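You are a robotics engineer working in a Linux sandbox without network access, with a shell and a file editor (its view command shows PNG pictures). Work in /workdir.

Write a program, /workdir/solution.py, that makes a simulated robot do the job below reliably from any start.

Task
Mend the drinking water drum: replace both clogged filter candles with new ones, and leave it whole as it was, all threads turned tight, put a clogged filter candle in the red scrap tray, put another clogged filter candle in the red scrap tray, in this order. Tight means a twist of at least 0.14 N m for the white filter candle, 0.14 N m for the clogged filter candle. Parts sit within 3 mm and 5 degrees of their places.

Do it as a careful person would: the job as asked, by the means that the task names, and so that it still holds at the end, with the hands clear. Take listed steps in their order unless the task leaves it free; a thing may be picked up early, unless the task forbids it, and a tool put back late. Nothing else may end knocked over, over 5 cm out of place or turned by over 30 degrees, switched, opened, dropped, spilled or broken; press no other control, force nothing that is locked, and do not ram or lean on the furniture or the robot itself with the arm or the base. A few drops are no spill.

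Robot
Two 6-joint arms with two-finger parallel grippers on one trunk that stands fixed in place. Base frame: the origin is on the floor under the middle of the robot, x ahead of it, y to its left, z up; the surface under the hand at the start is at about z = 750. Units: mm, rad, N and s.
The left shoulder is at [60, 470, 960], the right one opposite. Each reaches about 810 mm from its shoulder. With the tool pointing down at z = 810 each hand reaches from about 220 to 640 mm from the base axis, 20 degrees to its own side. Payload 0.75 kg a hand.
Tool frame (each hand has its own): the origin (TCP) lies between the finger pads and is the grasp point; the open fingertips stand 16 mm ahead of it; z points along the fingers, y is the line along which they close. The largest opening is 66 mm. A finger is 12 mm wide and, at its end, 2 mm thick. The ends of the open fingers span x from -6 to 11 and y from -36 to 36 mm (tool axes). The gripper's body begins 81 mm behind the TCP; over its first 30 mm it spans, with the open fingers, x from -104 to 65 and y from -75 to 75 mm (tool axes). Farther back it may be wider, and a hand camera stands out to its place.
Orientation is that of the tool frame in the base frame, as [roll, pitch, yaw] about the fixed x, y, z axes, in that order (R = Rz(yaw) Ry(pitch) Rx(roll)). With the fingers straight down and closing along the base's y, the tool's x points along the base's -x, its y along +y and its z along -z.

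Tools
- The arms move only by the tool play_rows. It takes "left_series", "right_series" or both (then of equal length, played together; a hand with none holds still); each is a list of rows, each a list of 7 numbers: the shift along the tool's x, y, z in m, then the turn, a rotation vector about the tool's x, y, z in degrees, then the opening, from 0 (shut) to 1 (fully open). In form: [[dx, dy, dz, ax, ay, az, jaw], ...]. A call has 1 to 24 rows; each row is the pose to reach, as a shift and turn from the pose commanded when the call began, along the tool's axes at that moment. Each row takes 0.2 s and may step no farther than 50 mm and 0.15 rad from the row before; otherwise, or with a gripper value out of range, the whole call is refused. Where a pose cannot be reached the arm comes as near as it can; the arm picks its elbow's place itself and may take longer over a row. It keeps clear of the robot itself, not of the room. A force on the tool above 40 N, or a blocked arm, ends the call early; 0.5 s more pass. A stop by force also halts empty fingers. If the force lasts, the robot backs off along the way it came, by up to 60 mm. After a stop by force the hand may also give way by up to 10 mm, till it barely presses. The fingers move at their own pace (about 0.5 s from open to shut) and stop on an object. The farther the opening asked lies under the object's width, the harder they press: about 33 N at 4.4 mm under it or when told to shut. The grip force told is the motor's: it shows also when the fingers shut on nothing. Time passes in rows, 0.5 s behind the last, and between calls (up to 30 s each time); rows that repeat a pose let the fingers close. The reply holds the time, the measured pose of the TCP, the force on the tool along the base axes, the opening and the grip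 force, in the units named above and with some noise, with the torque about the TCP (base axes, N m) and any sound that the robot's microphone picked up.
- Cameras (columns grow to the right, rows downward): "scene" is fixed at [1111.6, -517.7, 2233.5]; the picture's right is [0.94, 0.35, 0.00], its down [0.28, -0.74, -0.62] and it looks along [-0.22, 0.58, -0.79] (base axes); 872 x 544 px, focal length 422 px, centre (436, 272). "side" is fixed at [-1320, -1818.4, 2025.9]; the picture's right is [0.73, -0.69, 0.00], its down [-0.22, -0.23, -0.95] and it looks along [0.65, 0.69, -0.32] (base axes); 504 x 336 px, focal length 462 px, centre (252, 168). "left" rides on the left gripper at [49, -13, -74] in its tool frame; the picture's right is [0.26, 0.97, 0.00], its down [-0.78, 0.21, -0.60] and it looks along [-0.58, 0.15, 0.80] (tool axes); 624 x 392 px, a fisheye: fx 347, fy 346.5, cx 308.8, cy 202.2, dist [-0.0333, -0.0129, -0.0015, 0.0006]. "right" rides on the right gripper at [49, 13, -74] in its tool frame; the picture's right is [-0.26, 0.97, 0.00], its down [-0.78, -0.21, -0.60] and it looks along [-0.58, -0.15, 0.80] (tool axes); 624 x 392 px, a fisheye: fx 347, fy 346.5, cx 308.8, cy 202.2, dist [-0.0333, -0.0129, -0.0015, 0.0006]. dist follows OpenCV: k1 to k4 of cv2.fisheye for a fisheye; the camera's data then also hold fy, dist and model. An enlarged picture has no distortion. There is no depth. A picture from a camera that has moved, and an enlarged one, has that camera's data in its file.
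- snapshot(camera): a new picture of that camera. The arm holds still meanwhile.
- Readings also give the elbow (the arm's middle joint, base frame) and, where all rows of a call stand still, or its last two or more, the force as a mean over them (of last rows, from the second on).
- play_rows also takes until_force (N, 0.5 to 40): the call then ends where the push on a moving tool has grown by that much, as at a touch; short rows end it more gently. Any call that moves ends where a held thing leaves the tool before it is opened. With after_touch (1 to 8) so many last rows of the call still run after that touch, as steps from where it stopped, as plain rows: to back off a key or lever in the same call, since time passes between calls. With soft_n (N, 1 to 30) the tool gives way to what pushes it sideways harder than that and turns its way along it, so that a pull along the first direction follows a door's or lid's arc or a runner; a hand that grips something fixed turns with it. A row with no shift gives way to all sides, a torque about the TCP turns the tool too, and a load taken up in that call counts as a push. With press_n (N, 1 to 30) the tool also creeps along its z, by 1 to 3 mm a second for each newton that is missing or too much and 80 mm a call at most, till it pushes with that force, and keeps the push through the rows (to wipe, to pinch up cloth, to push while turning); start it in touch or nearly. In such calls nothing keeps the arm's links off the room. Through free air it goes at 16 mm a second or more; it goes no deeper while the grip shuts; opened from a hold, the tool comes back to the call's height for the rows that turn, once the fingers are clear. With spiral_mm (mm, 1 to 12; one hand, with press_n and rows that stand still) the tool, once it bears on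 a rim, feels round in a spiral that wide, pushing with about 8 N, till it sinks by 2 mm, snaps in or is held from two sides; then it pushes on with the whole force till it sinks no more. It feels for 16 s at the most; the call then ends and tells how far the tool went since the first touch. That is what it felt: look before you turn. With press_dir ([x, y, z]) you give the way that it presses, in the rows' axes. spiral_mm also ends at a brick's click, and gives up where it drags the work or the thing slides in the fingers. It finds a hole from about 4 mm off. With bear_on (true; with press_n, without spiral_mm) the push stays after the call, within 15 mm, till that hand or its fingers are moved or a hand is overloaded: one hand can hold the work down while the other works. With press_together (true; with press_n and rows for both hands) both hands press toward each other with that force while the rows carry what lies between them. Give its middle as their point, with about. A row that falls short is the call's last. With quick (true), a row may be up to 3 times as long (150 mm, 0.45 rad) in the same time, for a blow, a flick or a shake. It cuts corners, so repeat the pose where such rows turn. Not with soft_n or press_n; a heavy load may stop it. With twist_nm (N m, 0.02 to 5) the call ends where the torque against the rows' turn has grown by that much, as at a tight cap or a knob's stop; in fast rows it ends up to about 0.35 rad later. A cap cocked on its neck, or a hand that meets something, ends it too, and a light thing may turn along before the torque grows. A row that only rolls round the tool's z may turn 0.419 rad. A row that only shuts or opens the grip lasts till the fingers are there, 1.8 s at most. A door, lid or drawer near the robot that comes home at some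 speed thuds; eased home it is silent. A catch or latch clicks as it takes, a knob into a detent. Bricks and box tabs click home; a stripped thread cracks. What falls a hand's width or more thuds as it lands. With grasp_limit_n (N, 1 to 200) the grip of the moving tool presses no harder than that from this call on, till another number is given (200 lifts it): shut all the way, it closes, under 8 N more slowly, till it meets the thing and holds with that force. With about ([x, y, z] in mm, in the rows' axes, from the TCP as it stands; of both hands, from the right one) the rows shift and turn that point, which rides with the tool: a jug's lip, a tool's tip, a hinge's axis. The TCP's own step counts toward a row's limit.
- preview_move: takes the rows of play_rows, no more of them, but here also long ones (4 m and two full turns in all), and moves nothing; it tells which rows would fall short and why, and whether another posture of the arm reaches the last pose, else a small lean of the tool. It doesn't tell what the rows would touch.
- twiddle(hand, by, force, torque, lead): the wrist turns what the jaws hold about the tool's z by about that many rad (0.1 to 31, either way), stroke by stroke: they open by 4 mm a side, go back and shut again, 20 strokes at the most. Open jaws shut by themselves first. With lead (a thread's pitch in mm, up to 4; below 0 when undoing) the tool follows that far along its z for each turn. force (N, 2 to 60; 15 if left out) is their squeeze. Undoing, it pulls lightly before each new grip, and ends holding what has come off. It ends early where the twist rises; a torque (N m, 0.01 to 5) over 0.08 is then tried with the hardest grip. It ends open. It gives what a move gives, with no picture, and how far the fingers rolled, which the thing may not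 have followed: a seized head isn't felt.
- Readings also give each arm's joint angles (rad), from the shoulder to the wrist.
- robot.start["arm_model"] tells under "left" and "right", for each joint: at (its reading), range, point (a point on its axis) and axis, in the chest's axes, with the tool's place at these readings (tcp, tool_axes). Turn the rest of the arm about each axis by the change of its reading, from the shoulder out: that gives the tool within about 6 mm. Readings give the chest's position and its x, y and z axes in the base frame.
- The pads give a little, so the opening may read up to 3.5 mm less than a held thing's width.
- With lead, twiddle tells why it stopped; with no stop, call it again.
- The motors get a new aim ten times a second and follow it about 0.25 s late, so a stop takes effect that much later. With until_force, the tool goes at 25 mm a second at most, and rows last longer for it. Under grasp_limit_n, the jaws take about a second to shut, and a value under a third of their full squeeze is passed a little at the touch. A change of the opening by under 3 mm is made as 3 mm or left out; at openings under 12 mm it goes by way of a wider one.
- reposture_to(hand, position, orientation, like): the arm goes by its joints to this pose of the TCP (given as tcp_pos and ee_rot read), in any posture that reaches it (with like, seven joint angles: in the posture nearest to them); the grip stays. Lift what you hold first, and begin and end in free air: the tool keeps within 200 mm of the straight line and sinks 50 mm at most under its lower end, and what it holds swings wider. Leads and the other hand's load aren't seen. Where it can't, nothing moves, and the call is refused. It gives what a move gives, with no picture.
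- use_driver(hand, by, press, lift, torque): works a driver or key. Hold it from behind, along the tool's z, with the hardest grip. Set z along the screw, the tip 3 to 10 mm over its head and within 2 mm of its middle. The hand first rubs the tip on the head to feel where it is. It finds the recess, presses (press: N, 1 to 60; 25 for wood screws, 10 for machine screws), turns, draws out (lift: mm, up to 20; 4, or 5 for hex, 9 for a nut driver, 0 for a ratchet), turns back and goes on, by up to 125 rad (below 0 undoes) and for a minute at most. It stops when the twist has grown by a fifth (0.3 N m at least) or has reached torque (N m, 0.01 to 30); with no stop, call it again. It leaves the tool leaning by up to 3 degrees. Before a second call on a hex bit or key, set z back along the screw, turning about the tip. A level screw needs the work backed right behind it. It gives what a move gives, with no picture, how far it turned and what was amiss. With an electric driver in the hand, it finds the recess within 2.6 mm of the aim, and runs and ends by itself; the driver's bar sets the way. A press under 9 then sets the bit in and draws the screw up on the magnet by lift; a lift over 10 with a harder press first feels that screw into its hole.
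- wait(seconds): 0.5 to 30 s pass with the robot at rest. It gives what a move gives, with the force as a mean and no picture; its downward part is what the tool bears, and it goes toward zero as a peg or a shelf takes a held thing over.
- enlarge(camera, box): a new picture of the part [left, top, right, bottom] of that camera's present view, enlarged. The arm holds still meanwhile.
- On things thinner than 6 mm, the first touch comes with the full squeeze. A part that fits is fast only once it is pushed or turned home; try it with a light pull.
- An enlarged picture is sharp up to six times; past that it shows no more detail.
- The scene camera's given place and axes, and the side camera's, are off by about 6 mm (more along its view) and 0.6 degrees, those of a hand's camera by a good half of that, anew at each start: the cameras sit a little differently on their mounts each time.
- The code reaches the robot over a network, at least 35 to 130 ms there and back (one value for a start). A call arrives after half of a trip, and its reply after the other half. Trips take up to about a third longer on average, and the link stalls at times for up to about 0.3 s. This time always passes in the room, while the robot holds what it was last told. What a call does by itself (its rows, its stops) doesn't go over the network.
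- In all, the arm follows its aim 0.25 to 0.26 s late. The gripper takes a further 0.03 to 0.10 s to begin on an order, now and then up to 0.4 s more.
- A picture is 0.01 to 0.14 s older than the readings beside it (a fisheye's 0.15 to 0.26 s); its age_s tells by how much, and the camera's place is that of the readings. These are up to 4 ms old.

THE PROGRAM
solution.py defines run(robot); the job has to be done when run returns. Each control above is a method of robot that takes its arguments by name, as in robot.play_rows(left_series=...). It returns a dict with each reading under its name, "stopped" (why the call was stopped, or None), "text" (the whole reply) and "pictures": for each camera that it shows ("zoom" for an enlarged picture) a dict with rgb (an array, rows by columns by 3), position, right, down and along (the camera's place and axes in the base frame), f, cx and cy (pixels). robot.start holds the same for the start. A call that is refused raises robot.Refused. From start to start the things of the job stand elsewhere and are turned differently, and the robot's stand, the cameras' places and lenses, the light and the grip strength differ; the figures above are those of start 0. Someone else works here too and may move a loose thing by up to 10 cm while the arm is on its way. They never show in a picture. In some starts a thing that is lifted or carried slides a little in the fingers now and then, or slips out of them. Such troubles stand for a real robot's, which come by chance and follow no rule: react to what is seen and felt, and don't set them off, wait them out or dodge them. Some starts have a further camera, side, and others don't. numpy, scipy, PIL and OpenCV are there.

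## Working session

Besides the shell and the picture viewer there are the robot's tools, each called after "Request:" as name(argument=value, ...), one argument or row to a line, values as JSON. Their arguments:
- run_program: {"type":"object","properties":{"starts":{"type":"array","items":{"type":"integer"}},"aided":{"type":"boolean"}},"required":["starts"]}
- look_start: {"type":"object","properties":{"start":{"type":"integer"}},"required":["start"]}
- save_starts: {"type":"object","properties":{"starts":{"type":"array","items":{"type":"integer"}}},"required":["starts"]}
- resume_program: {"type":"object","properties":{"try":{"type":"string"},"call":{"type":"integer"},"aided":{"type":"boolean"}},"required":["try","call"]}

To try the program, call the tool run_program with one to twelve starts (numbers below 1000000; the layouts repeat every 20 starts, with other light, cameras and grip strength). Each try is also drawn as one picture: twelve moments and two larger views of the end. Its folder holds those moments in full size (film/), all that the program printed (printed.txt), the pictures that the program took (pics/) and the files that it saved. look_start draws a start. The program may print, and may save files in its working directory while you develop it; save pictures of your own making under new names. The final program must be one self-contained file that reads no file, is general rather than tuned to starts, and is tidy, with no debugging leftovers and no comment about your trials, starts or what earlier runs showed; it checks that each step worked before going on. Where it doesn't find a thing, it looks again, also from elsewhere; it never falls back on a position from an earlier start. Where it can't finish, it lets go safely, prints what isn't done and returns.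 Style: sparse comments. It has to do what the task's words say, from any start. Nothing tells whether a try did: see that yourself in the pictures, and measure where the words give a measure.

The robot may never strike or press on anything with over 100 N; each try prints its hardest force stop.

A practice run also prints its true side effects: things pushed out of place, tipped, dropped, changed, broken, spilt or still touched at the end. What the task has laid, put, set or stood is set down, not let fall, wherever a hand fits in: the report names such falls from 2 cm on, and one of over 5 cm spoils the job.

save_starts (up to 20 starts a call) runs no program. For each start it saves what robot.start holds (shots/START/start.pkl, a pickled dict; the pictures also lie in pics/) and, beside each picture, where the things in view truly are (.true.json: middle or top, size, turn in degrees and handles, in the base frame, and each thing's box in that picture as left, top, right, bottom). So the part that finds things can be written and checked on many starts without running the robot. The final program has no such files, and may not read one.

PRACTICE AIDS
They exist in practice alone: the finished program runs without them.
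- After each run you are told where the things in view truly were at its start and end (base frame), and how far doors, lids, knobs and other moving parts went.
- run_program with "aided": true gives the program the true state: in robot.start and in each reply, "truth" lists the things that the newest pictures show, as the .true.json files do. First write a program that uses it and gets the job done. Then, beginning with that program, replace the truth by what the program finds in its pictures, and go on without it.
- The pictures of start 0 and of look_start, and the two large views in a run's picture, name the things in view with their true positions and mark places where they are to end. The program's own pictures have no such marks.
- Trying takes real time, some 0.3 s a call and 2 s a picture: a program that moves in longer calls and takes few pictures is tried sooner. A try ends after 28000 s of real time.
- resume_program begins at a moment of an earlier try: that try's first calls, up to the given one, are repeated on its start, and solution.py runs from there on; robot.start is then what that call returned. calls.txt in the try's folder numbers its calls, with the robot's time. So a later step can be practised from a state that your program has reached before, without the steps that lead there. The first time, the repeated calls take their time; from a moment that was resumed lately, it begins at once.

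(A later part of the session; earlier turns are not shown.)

```bash
cd /workdir && sed -n 420,665p src/job.py; cat src/main.py; cat src/m14.py; cat src/dev.py
```

```text
            before, roll, undone = drum.T, arm.command[5], drum.candles[k].undone
            self.turn(k, 0.22, force, step=0.06)
            self.see(arm, drum, spread=self.TURNED)
            if abs(gap(before, drum.T)[5]) < 0.1:
                return self.turn(k, 1.3, force, step=0.15)
            arm.roll(roll, step=0.06, touch=True)
            drum.T, drum.candles[k].undone = before, undone
        raise Trouble('the drum turns along with the candle')

    def detach(self, k):
        candle = self.drum.candles[k]
        candle.T, candle.lost = self.drum.T @ self.drum.seat(k), False
        self.drum.candles[k] = None
        self.things.append(candle)

    def attach(self, k, candle):
        self.left.held, self.drum.candles[k] = None, candle
        self.things.remove(candle)

    def gauge(self, k, candle):
        """How far a candle's tip is beside and above its seat."""
        tip = apply(inv(self.drum.T @ self.drum.seat(k)) @ candle.T, candle.LENGTH * Z)
        return norm(tip[:2]), candle.LENGTH - tip[2]

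    def take_out(self, k):
        arm, drum, candle = self.left, self.drum, self.drum.candles[k]
        if not candle:
            return
        if candle.undone > candle.THREAD - 0.5:
            # A thread that has only just caught lets go only after it has been turned in a little.
            candle.undone = candle.THREAD
            self.grip_socket(k, 0.5)
        elif candle.undone < 1 or candle.new:
            self.loosen(k)
        if not self.turn(k, candle.THREAD - 1.2 - candle.undone):
            raise Trouble(f'the {candle.name} does not turn')
        self.turn(k, 3.8, step=0.15, twist_nm=0.32)
        self.detach(k)
        self.hold(arm, candle)
        low = arm.T
        arm.move(shifted(low, 20 * Z), step=5, touch=True)
        if not self.track(arm.look(), drum) or norm(gap(drum.T, drum.resting()) * [0, 0, 1, 120, 120, 0]) > 5:
            arm.move(shifted(low, -2 * Z), step=5, touch=True)
            self.attach(k, candle)
            raise Trouble(f'the {candle.name} is not free of its thread')
        arm.move(self.way_in(k, inv(arm.hold), (155, 22), [arm.raw[5]])[1][0], step=15)

    def find_candle(self, candle):
        """Seeks a lost candle, which may have fallen back into a socket."""
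        drum = self.drum
        self.track(self.seek(candle).view, drum)
        for k in (0, 1):
            if not drum.candles[k] and self.gauge(k, candle)[0] < 8 and candle.T[2, 2] < -0.995:
                self.attach(k, candle)
                candle.undone = candle.THREAD

    def fetch(self, arm, candle):
        """Gets a candle into a hand, wherever it is."""
        drum = self.drum
        for hand in self.arms:
            if hand.held not in (None, candle):
                self.lay_aside(hand.held)
        if candle.lost and candle not in drum.candles:
            self.find_candle(candle)
        if candle in drum.candles:
            self.take_out(drum.candles.index(candle))
        if self.holder(candle) or self.take(candle):
            self.pass_to(arm, candle)
        elif drum.contains(candle.middle) and drum.parts():
            self.lay_aside(drum.parts()[0][0])
            candle.lost = True
            self.fetch(arm, candle)
        else:
            raise OutOfReach(f'neither hand can take the {candle.name}')

    def lay_aside(self, candle):
        if candle.lost or candle.fallen or self.holder(candle) or candle in self.drum.candles:
            self.fetch(self.right, candle)
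            self.lay(self.right, self.stopovers(self.right, spare_lane=True) if candle.new else self.lane())

    def put_in(self, k):
        """Stands a new candle in a socket."""
        arm, drum, candle = self.left, self.drum, self.new[k]
        self.bring_near(k)
        self.fetch(arm, candle)
        if not self.track(arm.look(), candle) or arm.hold[2, 2] < 0.96:
            self.fetch(self.right, candle)
            self.fetch(arm, candle)
            self.see(arm, candle)
        q, poses = self.way_in(k, inv(arm.hold), (155, 22), np.linspace(-1, 2.6, 10))
        above, hover = (inv(drum.T) @ T @ arm.hold for T in poses[:2])
        self.go(arm, q)
        self.see(arm, drum, candle)
        arm.move(drum.T @ above @ inv(arm.hold), within=8)
        for _ in range(6):
            for within in (2.5, 1.0, 1.0, 1.0):
                arm.move(drum.T @ hover @ inv(arm.hold), 12, within, point=apply(arm.hold, candle.LENGTH * Z))
                self.see(arm, drum, candle)
                if self.gauge(k, candle)[0] < 1.4:
                    break
            arm.move(shifted(drum.T @ hover @ inv(arm.hold), -19 * Z), step=4, touch=True)
            self.see(arm, drum, candle)
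            beside, rise = self.gauge(k, candle)
            if beside < 3 and rise < 8.4:
                self.attach(k, candle)
                candle.undone = candle.THREAD
                if norm(apply(arm.hold, candle.LENGTH * Z)[:2]) > 4:
                    self.release(arm)
                return
        arm.move(poses[0], step=15)
        raise Trouble('the new candle does not find its socket')

    def snug(self, k):
        """Turns a candle on in small steps; tells whether the twist has come up to tight."""
        arm, drum, candle = self.left, self.drum, self.drum.candles[k]
        twists, pressing = [0], False
        while candle.undone > -4:
            if self.grip_socket(k, -1) or not pressing:
                arm.press(14)
                first = drum.T
            step = 0.04 if twists[-1] < 0.2 else 0.012 * (twists[-1] < self.TIGHT)
            pressing = arm.roll(arm.command[5] - step, touch=True)
            candle.undone -= max(step, 0.01)
            twists.append(-arm.twist)
            if min(twists[-2:]) > self.TIGHT:
                return True
            if len(twists) % 16 == 0:
                self.see(arm, drum, spread=self.TURNED)
                if gap(first, drum.T)[5] < -0.12:
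                    if np.median(twists[-5:]) < self.TIGHT - 0.08:
                        raise Trouble('the drum turns along with the candle')
                    return True
        return False

    def fit(self, k):
        """Puts a new candle in and screws it tight; one that does not go home comes out again."""
        arm, drum, candle = self.left, self.drum, self.new[k]
        if candle not in drum.candles:
            self.put_in(k)
        if candle.undone > 1:
            self.turn(k, 0.6 - candle.undone, twist_nm=0.2)
        tight = self.snug(k)
        arm.roll(arm.raw[5])
        self.release(arm)
        self.see(arm, drum, spread=self.TURNED)
        self.detach(k)
        seen = arm.look().track(candle, candle.T, candle.SPREAD)
        candle.T = seen.T
        home = self.gauge(k, candle)[1] < 3.5 if seen.sure else candle.undone < 3
        self.attach(k, candle)
        if not (tight and home):
            self.take_out(k)
            raise Trouble('the new candle does not come tight on its seat')
        candle.undone = 0.0

    def lid_lean(self):
        """Looks which way the lid leans: toward its low side."""
        self.see(self.left, self.lid, spread=self.HELD)
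        return self.lid.T[:3, 2] * (1, 1, 0)

    def close_drum(self):
        arm, lid, drum = self.left, self.lid, self.drum
        self.open_drum()
        self.find_drum()
        if self.astray(self.home, 30, 0.35):
            self.slide(self.home)
        for k, candle in enumerate(self.new):
            if candle.undone:
                self.fit(k)
        place = self.carry_lid([(0, drum.resting() @ self.closed)])
        for _ in range(6):
            self.lower(arm, place, within=0.8)
            lean = self.lid_lean()
            if norm(lean) < rad(1.2):
                break
            place = shifted(place, 1.8 * unit(lean))
        if norm(lean) < rad(3) and lid.p[2] < lid.LEVELS[1] + 6:
            self.release(arm)
        if arm.held or norm(self.lid_lean()) > rad(1.3) or lid.p[2] > lid.LEVELS[1] + 3:
            raise Trouble('the lid does not sit in the drum')
        self.park(arm)

    def in_tray(self, candle):
        return self.tray.contains(candle.middle) and not self.holder(candle)

    def scrap(self, candle):
        tray = self.tray
        if tray.lost and self.right.held:
            self.lay_aside(self.right.held)
        if not self.right.held:
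            self.seek(tray, distance=260)
        if candle.lost:
            self.seek(candle)
        if candle.fallen and self.in_tray(candle):
            with contextlib.suppress(OutOfReach):
                self.fetch(self.right, candle)
        if not self.in_tray(candle):
            self.fetch(self.right, candle)
            spots = itertools.product((-4, 4), (-51, -43, -35, 0, 35, 43, 51), (0, np.pi), (0, -0.2, 0.2))
            self.lay(self.right, [(abs(abs(y) - 43) / 12 + abs(turn),
                                   tray.resting() @ Candle.at((x, y, tray.FLOOR + 25), end + turn, np.pi / 2))
                                  for x, y, end, turn in spots], tray)
        if not self.in_tray(candle):
            raise Trouble('the clogged candle does not lie in the tray')

    def clear(self):
        for arm in self.arms:
            self.park(arm)

    def recover(self):
        """Frees the empty hands, and takes the full ones off whatever they touch."""
        empty, full = ([arm for arm in self.arms if bool(arm.held) == loaded] for loaded in (False, True))
        for arm in empty + full + empty:
            arm.lag = arm.LAG.copy()
            with contextlib.suppress(Trouble):
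                other = self.other(arm)
                if arm.held and other.distance(arm.balls(arm.q)[0], other.q, False).min() < 45:
                    arm.move(backed(arm.T, 45), step=8)
                elif arm.held:
                    arm.move(shifted(arm.T, 15 * Z), step=8)
                elif arm.jaw == 0 or self.gaps(arm, [arm.q]).min() < 15:
                    self.release(arm)

    def attempt(self, step, *arguments):
        for self.failures in range(10):
            try:
                step(*arguments)
                return True
            except Trouble as trouble:
                print(f'Trouble: {trouble}.')
                self.recover()
        return False

    def let_go(self):
        for arm in self.arms:
            if arm.held is self.lid:
                self.attempt(self.open_drum)
            elif arm.held:
                self.attempt(self.lay_aside, arm.held)
        for arm in self.arms:
            with contextlib.suppress(Trouble):
                if arm.held:
                    centres, radii = arm.balls(arm.q)
                    arm.move(shifted(arm.T, (BOARD - np.min(centres[:, 2] - radii)) * Z), step=5, touch=True)
                    self.release(arm)
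        self.attempt(self.clear)


def run(robot):
    job = Job(robot)
    steps = [('find the things', job.survey),
             ('take the lid off', job.open_drum),
             ('find the sockets', job.find_sockets)]
    for k, which in enumerate(('far', 'near')):
        steps += [(f'unscrew the {which} clogged candle', job.take_out, k),
                  ('lay it aside', job.lay_aside, job.clogged[k]),
                  (f'screw a new candle tight into the {which} socket', job.fit, k)]
    steps += [('put the lid back', job.close_drum),
              ('put a clogged candle in the tray', job.scrap, job.clogged[1]),
              ('put the other one in the tray', job.scrap, job.clogged[0]),
              ('take the hands clear', job.clear)]
    for k, (_, *step) in enumerate(steps):
        if not job.attempt(*step):
            job.let_go()
            print('Not done:', '; '.join(name for name, *_ in steps[k:]))
            return
    print('Done.')
DEV['most']=14
_rng={}
def rng(s): return _rng.setdefault('r',np.random.default_rng(int(abs(s.robot.start['left_tcp_pos'][0])*100+abs(s.robot.start['right_tcp_pos'][1])*1000)))
def plan(s):
    if 'plan' not in DEV:
        r=rng(s); DEV['plan']=dict(drop=int(r.random()<.55),slide=int(r.integers(2)),d=float(r.choice([61,r.uniform(30,55)])),fall=r.random()<.35); say('   PLAN',DEV['plan'])
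    return DEV['plan']
_lay_aside=Job.lay_aside
def lay_aside(s,candle):
    k=plan(s)['drop']
    if candle is s.clogged[k] and s.left.held is candle and not DEV.get('dropped'):
        DEV['dropped']=1; r=rng(s); arm=s.left
        q,poses=s.way_in(k,inv(arm.hold),(155,52),np.linspace(-1,2.6,10)); s.go(arm,q)
        for _ in range(200):
            a=bearing(s.drum.T[:3,0])+np.pi*k+r.choice([-1,1])*r.uniform(0.7,1.4)
            tip=apply(s.drum.T@s.drum.seat(k),127*Z)+135*Z+r.uniform(-12,12,3)*[1,1,0]+18*heading(bearing(s.drum.T[:3,0])+np.pi*k)
            Rm=rot(np.cross(Z,heading(a))*r.uniform(.25,.5))@(poses[1]@arm.hold)[:3,:3]
            T=backed(pose(tip,Rm),127)@inv(arm.hold)
            if arm.chain.stretch(T)>8 and arm.line(T,25): break
        else: T=poses[0]
        arm.move(T,step=15,within=4); say('   DROP',k)
        arm.grip(0.87); arm.width=0; s.check_loads()
    _lay_aside(s,candle)
Job.lay_aside=lay_aside
_tg=Job.tight_grips
def tight_grips(s,arm,c):
    r=_tg(s,arm,c); say('     tight',arm.side,len(r),round(min([o[0] for o in r]+[99]),1))
    if s.drum.parts() and s.drum.contains(c.middle) and abs(c.T[2,2])<.4 and s.failures<6: say('   FORCE NEIGHBOUR'); return []
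    return r
Job.tight_grips=tight_grips
_hold=Job.hold
def hold(s,arm,c):
    _hold(s,arm,c)
    if c is s.new[plan(s)['slide']] and arm is s.right and c.T[2,2]<-0.99 and not DEV.get('slid'):
        DEV['slid']=1; d=plan(s)['d']; say('   SLIDE',d); arm.held=None
        arm.grip(0.85); arm.move(shifted(arm.T,d*Z),step=10,within=3); arm.grip(0); arm.held=c
        def once(goal,**k):
            del arm.move; arm.move(shifted(goal,-d*Z),**k)
        arm.move=once
Job.hold=hold
_go=Job.go
def go(s,arm,q):
    if arm is s.right and arm.held and arm.held is s.new[1-plan(s)['slide']] and plan(s)['fall'] and not DEV.get('fell') and 'hand_over' in [f.name for f in traceback.extract_stack()]:
        DEV['fell']=1; f=rng(s).uniform(.15,1); sweep=arm.sweep; goal=q
        def partial(p):
            if abs(p-goal).max()>1e-6: return sweep(p)
            sweep(arm.q+f*(p-arm.q)); del arm.sweep; say('   FALL',round(f,2))
            arm.grip(0.87); arm.width=0; s.check_loads()
        arm.sweep=partial
    _go(s,arm,q)
Job.go=go


import pickle, time, os, sys, traceback, copy
np.set_printoptions(precision=2,suppress=True,linewidth=200)
LOG=[]; OUT=open(os.environ.get('DEVLOG','log.txt'),'w'); DEV=dict(job=None,truth=[],t=0); EVENTS=[]
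def say(*a):
    print(*a,file=OUT,flush=True)
def tag(t):
    j=DEV['job']
    return t.name.split()[0]+str((j.new if t.new else j.clogged).index(t)) if isinstance(t,Candle) else t.name.split()[-1]
def state():
    j=DEV['job']
    if not j: return {}
    return dict(arms={a.side:dict(q=a.q.copy(),raw=a.raw.copy(),slack=a.slack.copy(),command=a.command.copy(),error=a.error.copy(),hold=a.hold,held=a.held and tag(a.held),width=a.width,jaw=a.jaw,lag=a.lag.copy()) for a in j.arms},
        things={tag(t):(t.T.copy(),t.lost) for t in j.things},sockets=[c and (tag(c),c.undone) for c in j.drum.candles])
class Spy:
    def __init__(s,r): s.r=r; s.start=r.start; s.Refused=r.Refused; s.n=0
    def __getattr__(s,name):
        def call(**kw):
            who=[f.name for f in traceback.extract_stack()[-12:-1] if f.name not in('play','follow','sweep','<genexpr>','wrapped','attempt','run','plain_run','<module>','_attempt')]
            try: r=getattr(s.r,name)(**kw)
            except s.Refused as e:
                say('REFUSED',name,e); raise
            s.n+=1; DEV['t']=r.get('t',DEV['t'])
            LOG.append(dict(n=s.n,name=name,kw=kw,r=r,who=who,**state()))
            side=kw.get('hand') or ('left' if 'left_series' in kw else 'right' if 'right_series' in kw else None)
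            if side and side+'_tcp_pos' in r:
                extra=[l for l in r['text'].split('\n') if not l.startswith(('t:','left_','right_','chest','left joints','right joints'))]
                say(f"#{s.n} t{DEV['t']} {'.'.join(who[-2:])} {side[0]}",len(kw.get(side+'_series',[])),r[side+'_tcp_pos'],'q',np.array(r[side+'_joint angles'])[[0,1,3,4,5,6]],'F',r[side+'_force'],'tw',round(float(np.dot(r[side+'_ft_torque'],Rotation.from_euler('xyz',r[side+'_ee_rot']).as_matrix()[:,2])),2),'w',r[side+'_gripper_width'],*extra)
            else:
                DEV['truth']=r.get('truth',[])
                say(f"#{s.n} SNAP",kw.get('camera','')[:1],'.'.join(who[-3:-1]),*[f"{o['name'][:4] if o['name']!='filter drum' else 'DRUM'}{[int(v) for v in o['centre']]}y{int(o['yaw'])}t{o['tilt']}".replace(' ','') for o in DEV['truth'] if 'centre' in o and 'board' not in o['name']])
            return r
        return call
def versus(t,T):
    name,z={Lid:('drum lid',21.2),Drum:('filter drum',79),Tray:('red scrap tray',27)}.get(type(t)) or ('white filter candle' if t.new else 'clogged filter candle',63.5)
    c=apply(T,z*Z); o=[np.array(o['centre']) for o in DEV['truth'] if o['name']==name]
    tilt=np.degrees(np.arccos(min(1,abs(T[2,2]))))
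    return f"{c.round(1)} tilt {tilt:.1f}"+(f" yaw {np.degrees(bearing(T[:3,0])):.1f}" if type(t) in(Drum,Tray) else '')+(f" err {(c-min(o,key=lambda p:norm(p-c))).round(1)}" if o else '')
def wrap(cls,name,after):
    f=getattr(cls,name)
    def wrapped(*a,**k):
        r=f(*a,**k); after(r,*a,**k); return r
    setattr(cls,name,wrapped)
def _tracked(fit,view,t,T,spread):
    EVENTS.append(dict(n=len(LOG),kind='track',tag=tag(t),prior=T,spread=spread,T=fit.T,support=fit.support,cam=view.T))
    say('     track',tag(t),f'{fit.support:.2f}/{len(fit.hits)}',versus(t,fit.T),'moved',(apply(fit.T,t.MIDDLE)-apply(T,t.MIDDLE)).round(1),'' if fit.sure else 'UNSURE')
def _found(fit,view,t,*a):
    EVENTS.append(dict(n=len(LOG),kind='find',tag=tag(t),T=fit and fit.T,support=fit and fit.support,cam=view.T))
    say('     find',tag(t),fit and f'{fit.support:.2f}/{len(fit.hits)} '+versus(t,fit.T))
wrap(View,'track',_tracked); wrap(View,'find',_found)
wrap(Job,'__init__',lambda r,s,robot:DEV.update(job=s))
wrap(Job,'gauge',lambda r,*a:say('     gauge',np.round(r,1)))
wrap(Job,'turn',lambda r,s,c,*a,**k:say('     turn',r,'undone',round(s.drum.candles[c].undone,2)))
wrap(Job,'snug',lambda r,s,c:say('     snug',r,'undone',round(s.drum.candles[c].undone,2)))
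wrap(Job,'lid_lean',lambda r,*a:say('     lean',np.degrees(r[:2]).round(1)))
wrap(Job,'choose',lambda r,s,a,*b,**k:say('     plan',r[0].round(2),r[1][-1][:3,3].round(),r[1][-1][:3,2].round(2)))
wrap(Job,'survey',lambda r,s:[say('   ERR',np.degrees(a.error[:6]),a.error[6:9],np.degrees(a.error[9:12]),a.error[12:]) for a in s.arms]+[say('   AT',tag(t),t.middle.round(1)) for t in s.things])
_cal=calibrate
def calibrate(arms,fits):
    r=_cal(arms,fits); say('     calibrate',len(fits),'median',np.median(r).round(1),'bad',int((r>30).sum())); return r
_att=Job.attempt
def _attempt(s,step,*a):
    def logged(*a):
        say(f"== {step.__name__} {[tag(v) if isinstance(v,Thing) else v for v in a]} try {s.failures} t{DEV['t']}")
        try: step(*a)
        except Trouble as e:
            say('!! TROUBLE',e,[f.name for f in traceback.extract_tb(e.__traceback__)][1:]); DEV['troubles']=DEV.get('troubles',0)+1
            if DEV['troubles']>DEV.get('most',9): raise RuntimeError('too many troubles')
            raise
    return _att(s,logged,*a)
Job.attempt=_attempt
plain_run=run
def run(robot):
    t0=time.time()
    try: plain_run(Spy(robot))
    except Exception:
        say(traceback.format_exc()); print(traceback.format_exc()[-300:])
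    finally:
        say('END t',DEV['t'],'real',round(time.time()-t0),'cpu',round(time.process_time()))
        if 'DEVLOG' not in os.environ: pickle.dump((robot.start,LOG,EVENTS),open('log.pkl','wb'))
```

```bash
cd /workdir && cat src/arm.py src/room.py
```

```text
class Arm:
    """One arm, moved by its true joint angles: the readings, their offsets and the gears' slack."""

    SLACK = rad([0.1, 0, 0, 0.26, 0, 0.7])
    # Likely errors of the joints' zeros, of the camera's place and turn on the hand, and of the arm's stand.
    ERROR = np.r_[rad([1.5, 0.8, 1.2, 3.2, 2, 2.4]), np.full(3, 2.5), np.full(3, rad(0.3)), 3, 3, 1]
    # How far each joint comes to rest from its command, after rising and after falling.
    LAG = rad([[-0.25, 0.2, -0.3, -0.15, -0.15, -0.4], [0.25, 2.0, 0.8, 0.15, 0.3, 0.4]])
    STIFFNESS = 210.0
    PACE = np.array([0.06, 0.06, 0.06, 0.1, 0.1, 0.1])
    FINGER = np.array([(7, -1, 17), (-7, -1, 17), (7, 4, 17), (-7, 4, 17), (14, 34, -25), (18, 45, -50),
                       (-16, -1, -60), (16, 2, -60), (20, 60, -70), (-16, -1, -81)])

    def __init__(self, room, side):
        self.room, self.robot, self.side = room, room.robot, side
        start = self.robot.start
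        self.chain = Chain(start, side)
        self.error, self.slack, self.lag = np.zeros(15), np.zeros(6), self.LAG.copy()
        self.jaw, self.held, self.hold, self.sunk, self.anchored = 1.0, None, None, False, False
        self.raw = self.command = np.array(start[side + '_joint angles'])[self.chain.live]
        self.mount = inv(self.chain.fk(self.raw)) @ camera_pose(start['pictures'][side])
        self.read(start)

    def note(self, raw):
        self.slack, self.raw = np.clip(self.slack + self.raw - raw, -self.SLACK, self.SLACK), raw

    def read(self, reply):
        self.note(np.array(reply[self.side + '_joint angles'])[self.chain.live])
        self.width = reply[self.side + '_gripper_width']
        self.twist = np.dot(reply[self.side + '_ft_torque'], self.chain.fk(self.raw)[:3, 2])

    def camera(self, joints, error):
        return shifted(self.chain.fk(joints + error[:6]) @ nudged(self.mount, error[6:12]), (error - self.error)[12:])

    def correct(self, error):
        self.chain.shoulder = self.chain.shoulder + (error - self.error)[12:]
        self.error = error

    def view(self, picture, T):
        """A picture as taken with the tool at a pose."""
        fingers = [apply(T, (self.FINGER + self.width / 2 * Y) * (1, s, 1)) for s in (1, -1)]
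        others = self.room.placed()
        if self.held:
            self.held.T = T @ self.hold
        return View(picture, T @ nudged(self.mount, self.error[6:12]), fingers, others)

    def look(self):
        picture = self.robot.snapshot(camera=self.side)['pictures'][self.side]
        told = self.chain.ik(shifted(camera_pose(picture) @ inv(self.mount), self.error[12:]))
        if told is not None and abs(told - self.raw).max() < 0.02:
            self.note(told)
        view = self.view(picture, self.T)
        view.arm, view.joints = self, self.raw + self.slack
        return view

    def hidden(self, thing, T):
        """The share of a thing's outline that would be out of sight with the tool at a pose."""
        view = self.view(self.robot.start['pictures'][self.side], T)
        return 1 - len(view.outline(thing, thing.T)[0]) / (len(view.outline(thing, thing.T, whole=True)[0]) + 1)

    def aim(self, point, distance, axes):
        """The tool's pose for a look at a point along the z of some axes, clear of the fingers."""
        camera = backed(pose(point, axes), distance) @ pose(R=rot(np.pi / 2 * Z) @ rot(rad(-14) * X))
        return camera @ inv(self.mount)

    @property
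    def offset(self):
        return self.error[:6]

    @property
    def q(self):
        return self.raw + self.offset + self.slack

    @property
    def T(self):
        return self.chain.fk(self.q)

    def azimuth(self, p):
        return bearing(p - self.chain.shoulder)

    def solve(self, T, margin=0.0):
        """The posture for a pose, or None."""
        q = self.chain.ik(T)
        low, high = self.chain.limits + self.offset
        return q if q is not None and (q > low + margin).all() and (q < high - margin).all() else None

    def line(self, goal, step, q=None):
        """Postures along the straight way to a pose, or None."""
        path = [self.q if q is None else q]
        start = self.chain.fk(path[0])
        d = gap(start, goal)
        n = int(max(1, np.ceil(norm(d[:3]) / step), np.ceil(norm(d[3:]) / 0.12)))
        for k in range(1, n + 1):
            path.append(self.solve(nudged(start, d * k / n)))
            if path[-1] is None or abs(path[-1] - path[-2]).max() > 1.2:
                return None
        return path[1:]

    def play(self, commands, touch=False, **options):
        """Plays joint commands as rows; tells whether they ran to their end."""
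        fine = [self.command]
        for q in np.clip(commands, *(self.chain.limits + [[0.01], [-0.01]])):
            last = fine[-1]
            d, change = gap(self.chain.fk(last), self.chain.fk(q)), abs(q - last)
            turn = change[5] / 0.41 if change[:5].max() < 1e-9 else max(change[5], norm(d[3:])) / 0.14
            n = int(np.ceil(max(1, norm(d[:3]) / 45, turn)))
            fine += [last + (q - last) * k / n for k in range(1, n + 1)]
        for i in range(1, len(fine), 24):
            base, rows, turn = inv(self.chain.fk(self.command)), [], np.zeros(3)
            for q in fine[i:i + 24]:
                D = base @ self.chain.fk(q)
                v = rotvec(D)
                turn = min((v + k * 2 * np.pi * unit(v) for k in (0, -1, 1)), key=lambda w: norm(w - turn))
                rows.append([*map(float, D[:3, 3] / 1000), *map(float, np.degrees(turn)), self.jaw])
            try:
                reply = self.robot.play_rows(**{self.side + '_series': rows}, **options)
            except self.robot.Refused as refusal:
                raise Trouble(f'a move of the {self.side} arm was refused') from refusal
            if not self.ended(reply, q, touch):
                return False
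        return True

    def ended(self, reply, command, touch=False):
        """Takes in the reply to a move; a stop that was not looked for is trouble."""
        for arm in self.room.arms:
            arm.read(reply)
        self.command, stopped = command, reply['stopped'] or 'out of reach' in reply['text']
        if stopped:
            self.command, self.anchored = self.raw, False
        self.room.check_loads()
        if stopped and not touch:
            raise Trouble(f'the {self.side} arm was stopped')
        return not stopped

    def follow(self, path, touch=False):
        """Follows postures, each joint led by its slack and by what its friction holds it back."""
        first, last, way = self.raw, self.q, np.zeros(6)
        commands = [self.command]
        for q in path:
            moves = abs(q - last) > 0.0011
            way, last = np.where(moves, np.sign(q - last), way), np.where(moves, q, last)
            commands.append(np.where(way != 0, self.led(last, way), commands[-1]))
        self.play(commands[1:] + commands[-1:], touch)
        if not touch:
            self.learn(first, way)

    def led(self, q, way):
        return q - self.offset + way * self.SLACK - np.where(way > 0, *self.lag)

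    def learn(self, first, way):
        lag = self.raw - self.command
        for j in np.flatnonzero(way):
            side = int(way[j] < 0)
            stirred = (self.raw[j] - first[j]) * way[j] > 0.001
            self.lag[side, j] = np.clip(lag[j] if stirred else lag[j] - way[j] * 0.001, -0.04, 0.07)
            self.lag[1 - side, j] = (min if side else max)(self.lag[1 - side, j], self.lag[side, j])

    def move(self, goal, step=25.0, within=None, touch=False, point=(0, 0, 0)):
        """Goes straight to a pose, and corrects till a point of the tool is within so many mm."""
        for _ in range(6 if within else 1):
            if within and norm(apply(self.T, point) - apply(goal, point)) < within:
                if norm(gap(self.T, goal)[3:]) < 0.015 + within * 0.005:
                    break
            path = self.line(goal, step)
            if path is None:
                raise Trouble(f'the {self.side} hand cannot reach its goal')
            self.follow(path, touch)

    def anchor(self):
        """Rows count from the last command, which a stop leaves unknown: gives a new one in full."""
        command = self.raw - self.lag.mean(0)
        T, like = self.chain.fk(command), np.zeros(7)
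        like[self.chain.live] = command
        with contextlib.suppress(self.robot.Refused):
            reply = self.robot.reposture_to(
                hand=self.side, position=(T[:3, 3] - self.error[12:]).tolist(), like=like.tolist(),
                orientation=Rotation.from_matrix(T[:3, :3]).as_euler('xyz').tolist())
            self.anchored = True
            self.ended(reply, command)

    def sweep(self, q):
        """Goes to a posture by its joints, starting and ending gently."""
        if not self.anchored:
            self.anchor()
        n = int(np.max(abs(q - self.q) / self.PACE)) + 3
        self.follow(self.q + np.outer(np.sin(np.linspace(0, np.pi / 2, n + 1)[1:]) ** 2, q - self.q))

    def grip(self, jaw):
        self.jaw = jaw
        self.play([self.command] * 2, touch=True)

    def roll(self, angle, step=0.41, **options):
        """Rolls the wrist to a reading."""
        angles = np.linspace(self.command[5], angle, int(abs(angle - self.command[5]) / step) + 2)[1:]
        return self.play([np.r_[self.command[:5], a] for a in angles], **options)

    def press(self, force):
        """Leans down on what the hand holds; with no force, lets shoulder and elbow rest."""
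        elbow, _, tool = self.chain.frames(self.q)
        command = self.command.copy()
        for j, joint in ((1, self.chain.shoulder), (2, elbow[:3, 3])):
            lever = (tool[:3, 3] - joint) @ heading(self.azimuth(tool[:3, 3])) / 1000
            lead = force * lever / self.STIFFNESS - self.lag[0, j] if force else -self.lag[:, j].mean()
            command[j] = self.raw[j] + lead
        self.play([command] * 2, touch=True)

    def balls(self, q, loaded=True):
        """Balls that cover the forearm, the hand and its load: centres and radii."""
        elbow, wrist, tool = self.chain.frames(q)
        half = (self.width if self.held else 66) / 2
        finger = (2, 1, 11, 5), (0, 3, -3, 9), (0, 6, -25, 15), (0, 8, -55, 24)
        hand = [(x, s * (half + y), z, r) for s in (1, -1) for x, y, z, r in finger]
        hand += [(0, y, -100, 27) for y in (-55, -20, 20, 55)]
        hand += [(0, 0, -145, 32), (*self.mount[:3, 3], 13), (-82, 0, -103, 28), (-45, 0, -120, 22)]
        if self.held and loaded:
            hand += list(np.c_[apply(self.hold, self.held.BALLS[:, :3]), self.held.BALLS[:, 3]])
        hand = np.array(hand, float)
        forearm = np.linspace(wrist[:3, 3], elbow[:3, 3], 6)
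        return np.vstack([apply(tool, hand[:, :3]), forearm]), np.r_[hand[:, 3], np.full(6, 38)]

    def shape(self, jaw):
        """The hand more closely than the balls give it: points of its fingers, rail, camera, housing and wrist."""
        finger = wedge((-4, 9, 0, 3, 16), (-27, 28, 0, 19, -52), 7) + 33 * jaw * Y
        return np.vstack([finger, finger * (1, -1, 1), wedge((-19, 19, -76, 76, -75), (-19, 19, -76, 76, -102)),
                          wedge((46, 56, -6, 6, -72), (19, 65, -11, 11, -85)) + self.mount[1, 3] * Y,
                          wedge((-104, -25, -20, 20, -95), (-114, -25, -23, 23, -120)),
                          wedge((-25, 25, -20, 20, -125), (-28, 28, -28, 28, -160))])

    def distance(self, points, q, loaded):
        centres, radii = self.balls(q, loaded)
        return (norm(points[:, None] - centres, axis=2) - radii).min(1)


class Room:
    """What the arms have to keep clear of, and ways that do so."""

    PARKED = np.array([0.3, -0.45, 1.4, 0, 1.5, 0])
    # How a candle sits that has slid from the pads into the hollow of the fingers.
    SUNK = pose((7, 0, -70), rot(-0.63 * Y))

    def __init__(self, robot):
        self.robot = robot
        self.arms = self.left, self.right = Arm(self, 'left'), Arm(self, 'right')
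        self.fixtures = [Block(np.eye(4), (-300, -700, 0), (200, 700, 835))]
        self.fixtures += [Block(pose(arm.chain.shoulder), (-100, -70, -200), (70, 70, 40)) for arm in self.arms]
        self.furniture = [Block(np.eye(4), (200, -900, 0), (1500, 900, 1000))]
        self.things = []
        self.dice, self.failures = np.random.default_rng(0), 0

    def holder(self, thing):
        return next((arm for arm in self.arms if arm.held is thing), None)

    def other(self, arm):
        return self.right if arm is self.left else self.left

    def placed(self):
        """The loose things, the held ones at their present places."""
        for arm in self.arms:
            if arm.held:
                arm.held.T = arm.T @ arm.hold
        return list(self.things)

    def check_loads(self):
        for arm in self.arms:
            if arm.held and arm.width < 17:
                thing, arm.held = arm.held, None
                thing.T, thing.lost, thing.fallen = arm.T @ arm.hold, True, True
                thing.T[2, 3] += BOARD + 25 - thing.middle[2]
                raise Trouble(f'the {thing.name} slipped out of the {arm.side} hand')
        arm = self.right
        if arm.held and arm.width < Candle.GRIP - 5 and not arm.sunk:
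            arm.hold, arm.sunk = self.SUNK, True
            raise Trouble(f'the {arm.held.name} has slid deep between the fingers')

    def distances(self, points, skip=()):
        things = [t for t in self.fixtures + self.furniture + self.things if t not in skip and not self.holder(t)]
        return np.min([t.distance(apply(inv(t.T), points)) for t in things], axis=0)

    def gaps(self, arm, postures, skip=()):
        """How far each of an arm's balls is from anything, in each of these postures."""
        centres, radii = zip(*map(arm.balls, postures))
        points = np.vstack(centres)
        d = np.minimum(points[:, 2] - BOARD, self.distances(points, skip))
        other = self.other(arm)
        if other not in skip:
            apart = other.distance(points, other.q, other.held not in skip)
            if apart.min() < 90:
                # The robot stops where the readings, right or wrong, bring its hands together.
                read = np.vstack([arm.balls(q - arm.offset)[0] for q in postures]) - arm.error[12:]
                apart = np.minimum(apart, other.distance(read + other.error[12:], other.raw, False) - 5)
            d = np.minimum(d, apart)
        return d.reshape(len(postures), -1) - radii

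    def rate(self, arm, poses, skip=(), least=-3):
        """The cost of going straight through these poses, and the posture to begin with."""
        stretch, first = min(arm.chain.stretch(T) for T in poses), arm.solve(poses[0])
        path = [first if stretch >= 6 else None]
        for T in poses[1:]:
            if path[-1] is not None:
                path += arm.line(T, 60, path[-1]) or [None]
        if path[-1] is None:
            return np.inf, None
        bend = min(q[4] for q in path)
        limit = min(abs(q - arm.offset - arm.chain.limits).min() for q in path)
        gaps = self.gaps(arm, path, skip).min(0)
        if bend < 0.2 or limit < 0.05 or gaps.min() < least:
            return np.inf, None
        cost = 2 * np.sum(np.maximum(1 - gaps / 25, 0) ** 2) + 3 * max(1 - stretch / 40, 0) ** 2
        cost += 3 * max(1 - bend / 0.7, 0) ** 2 + max(1 - limit / 0.3, 0) + 2 * max(-3 - gaps.min(), 0)
        return cost + 0.25 * abs(first[3]) + 0.05 * norm(first - arm.q), first

    def whim(self):
        """A random cost, so that a step that has failed is tried another way."""
        return self.dice.random() * min(self.failures, 4)

    def choose(self, arm, options, skip=(), least=-3):
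        """The best of some (cost, poses): the first posture and the poses."""
        found, other = [], self.other(arm)
        if not other.held:
            self.park(other)
        for cost, poses in sorted(((cost + self.whim(), poses) for cost, poses in options), key=lambda o: o[0]):
            if len(found) >= 80 or any(cost >= total for total, _, _ in found):
                break
            extra, q = self.rate(arm, poses, skip, least)
            if q is not None:
                found.append((cost + extra, q, poses))
        if not found:
            raise OutOfReach(f'the {arm.side} hand has no room or reach')
        return min(found, key=lambda f: f[0])[1:]

    def go(self, arm, q):
        """Takes an arm to a posture, by way of raised ones where something is in between."""
        def slack(route):
            """The clearance beyond what is wanted, which is less close to the two ends."""
            legs = zip([start] + route, route)
            path = np.vstack([np.linspace(a, b, int(abs(b - a).max() / 0.06) + 2) for a, b in legs])
            tcp, gaps = np.array([arm.chain.fk(v)[:3, 3] for v in path]), self.gaps(arm, path).min(1)
            wanted = np.minimum(*(gaps[k] - 3 + 0.3 * norm(tcp - tcp[k], axis=1) for k in (0, -1)))
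            return np.min(gaps - np.minimum(wanted, 30))

        def raised(q, by):
            q = np.clip(q - [0, by, 0, 0, 0, 0], *(arm.chain.limits + arm.offset + [[0.1], [-0.1]]))
            wrist = arm.chain.frames(q)[1][:3, 3] - arm.chain.shoulder
            return [q] if wrist @ heading(q[0] * arm.chain.sign[0]) > 80 else []

        def drawn(q, by):
            return (arm.line(backed(arm.chain.fk(q), by * 250), 200, q) or [])[-1:]

        start, routes = arm.q, [[q]]
        for by in (0.12, 0.25, 0.45):
            firsts, lasts = ([[], raised(v, by), drawn(v, by)] for v in (start, q))
            middles = [[], raised((start + q) / 2, by)]
            routes += [a + b + c + [q] for a, b, c in itertools.product(firsts, middles, lasts) if a or b or c]
        route = next((r for r in sorted(routes, key=len) if slack(r) >= 0), None) or max(routes, key=slack)
        if slack(route) < -15:
            raise Trouble(f'the {arm.side} hand has no free way')
        for posture in route:
            if abs(posture - arm.q).max() > 0.008:
                arm.sweep(posture)

    def park(self, arm):
        if abs(arm.q - self.PARKED).max() > 0.15:
            self.go(arm, self.PARKED)
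```

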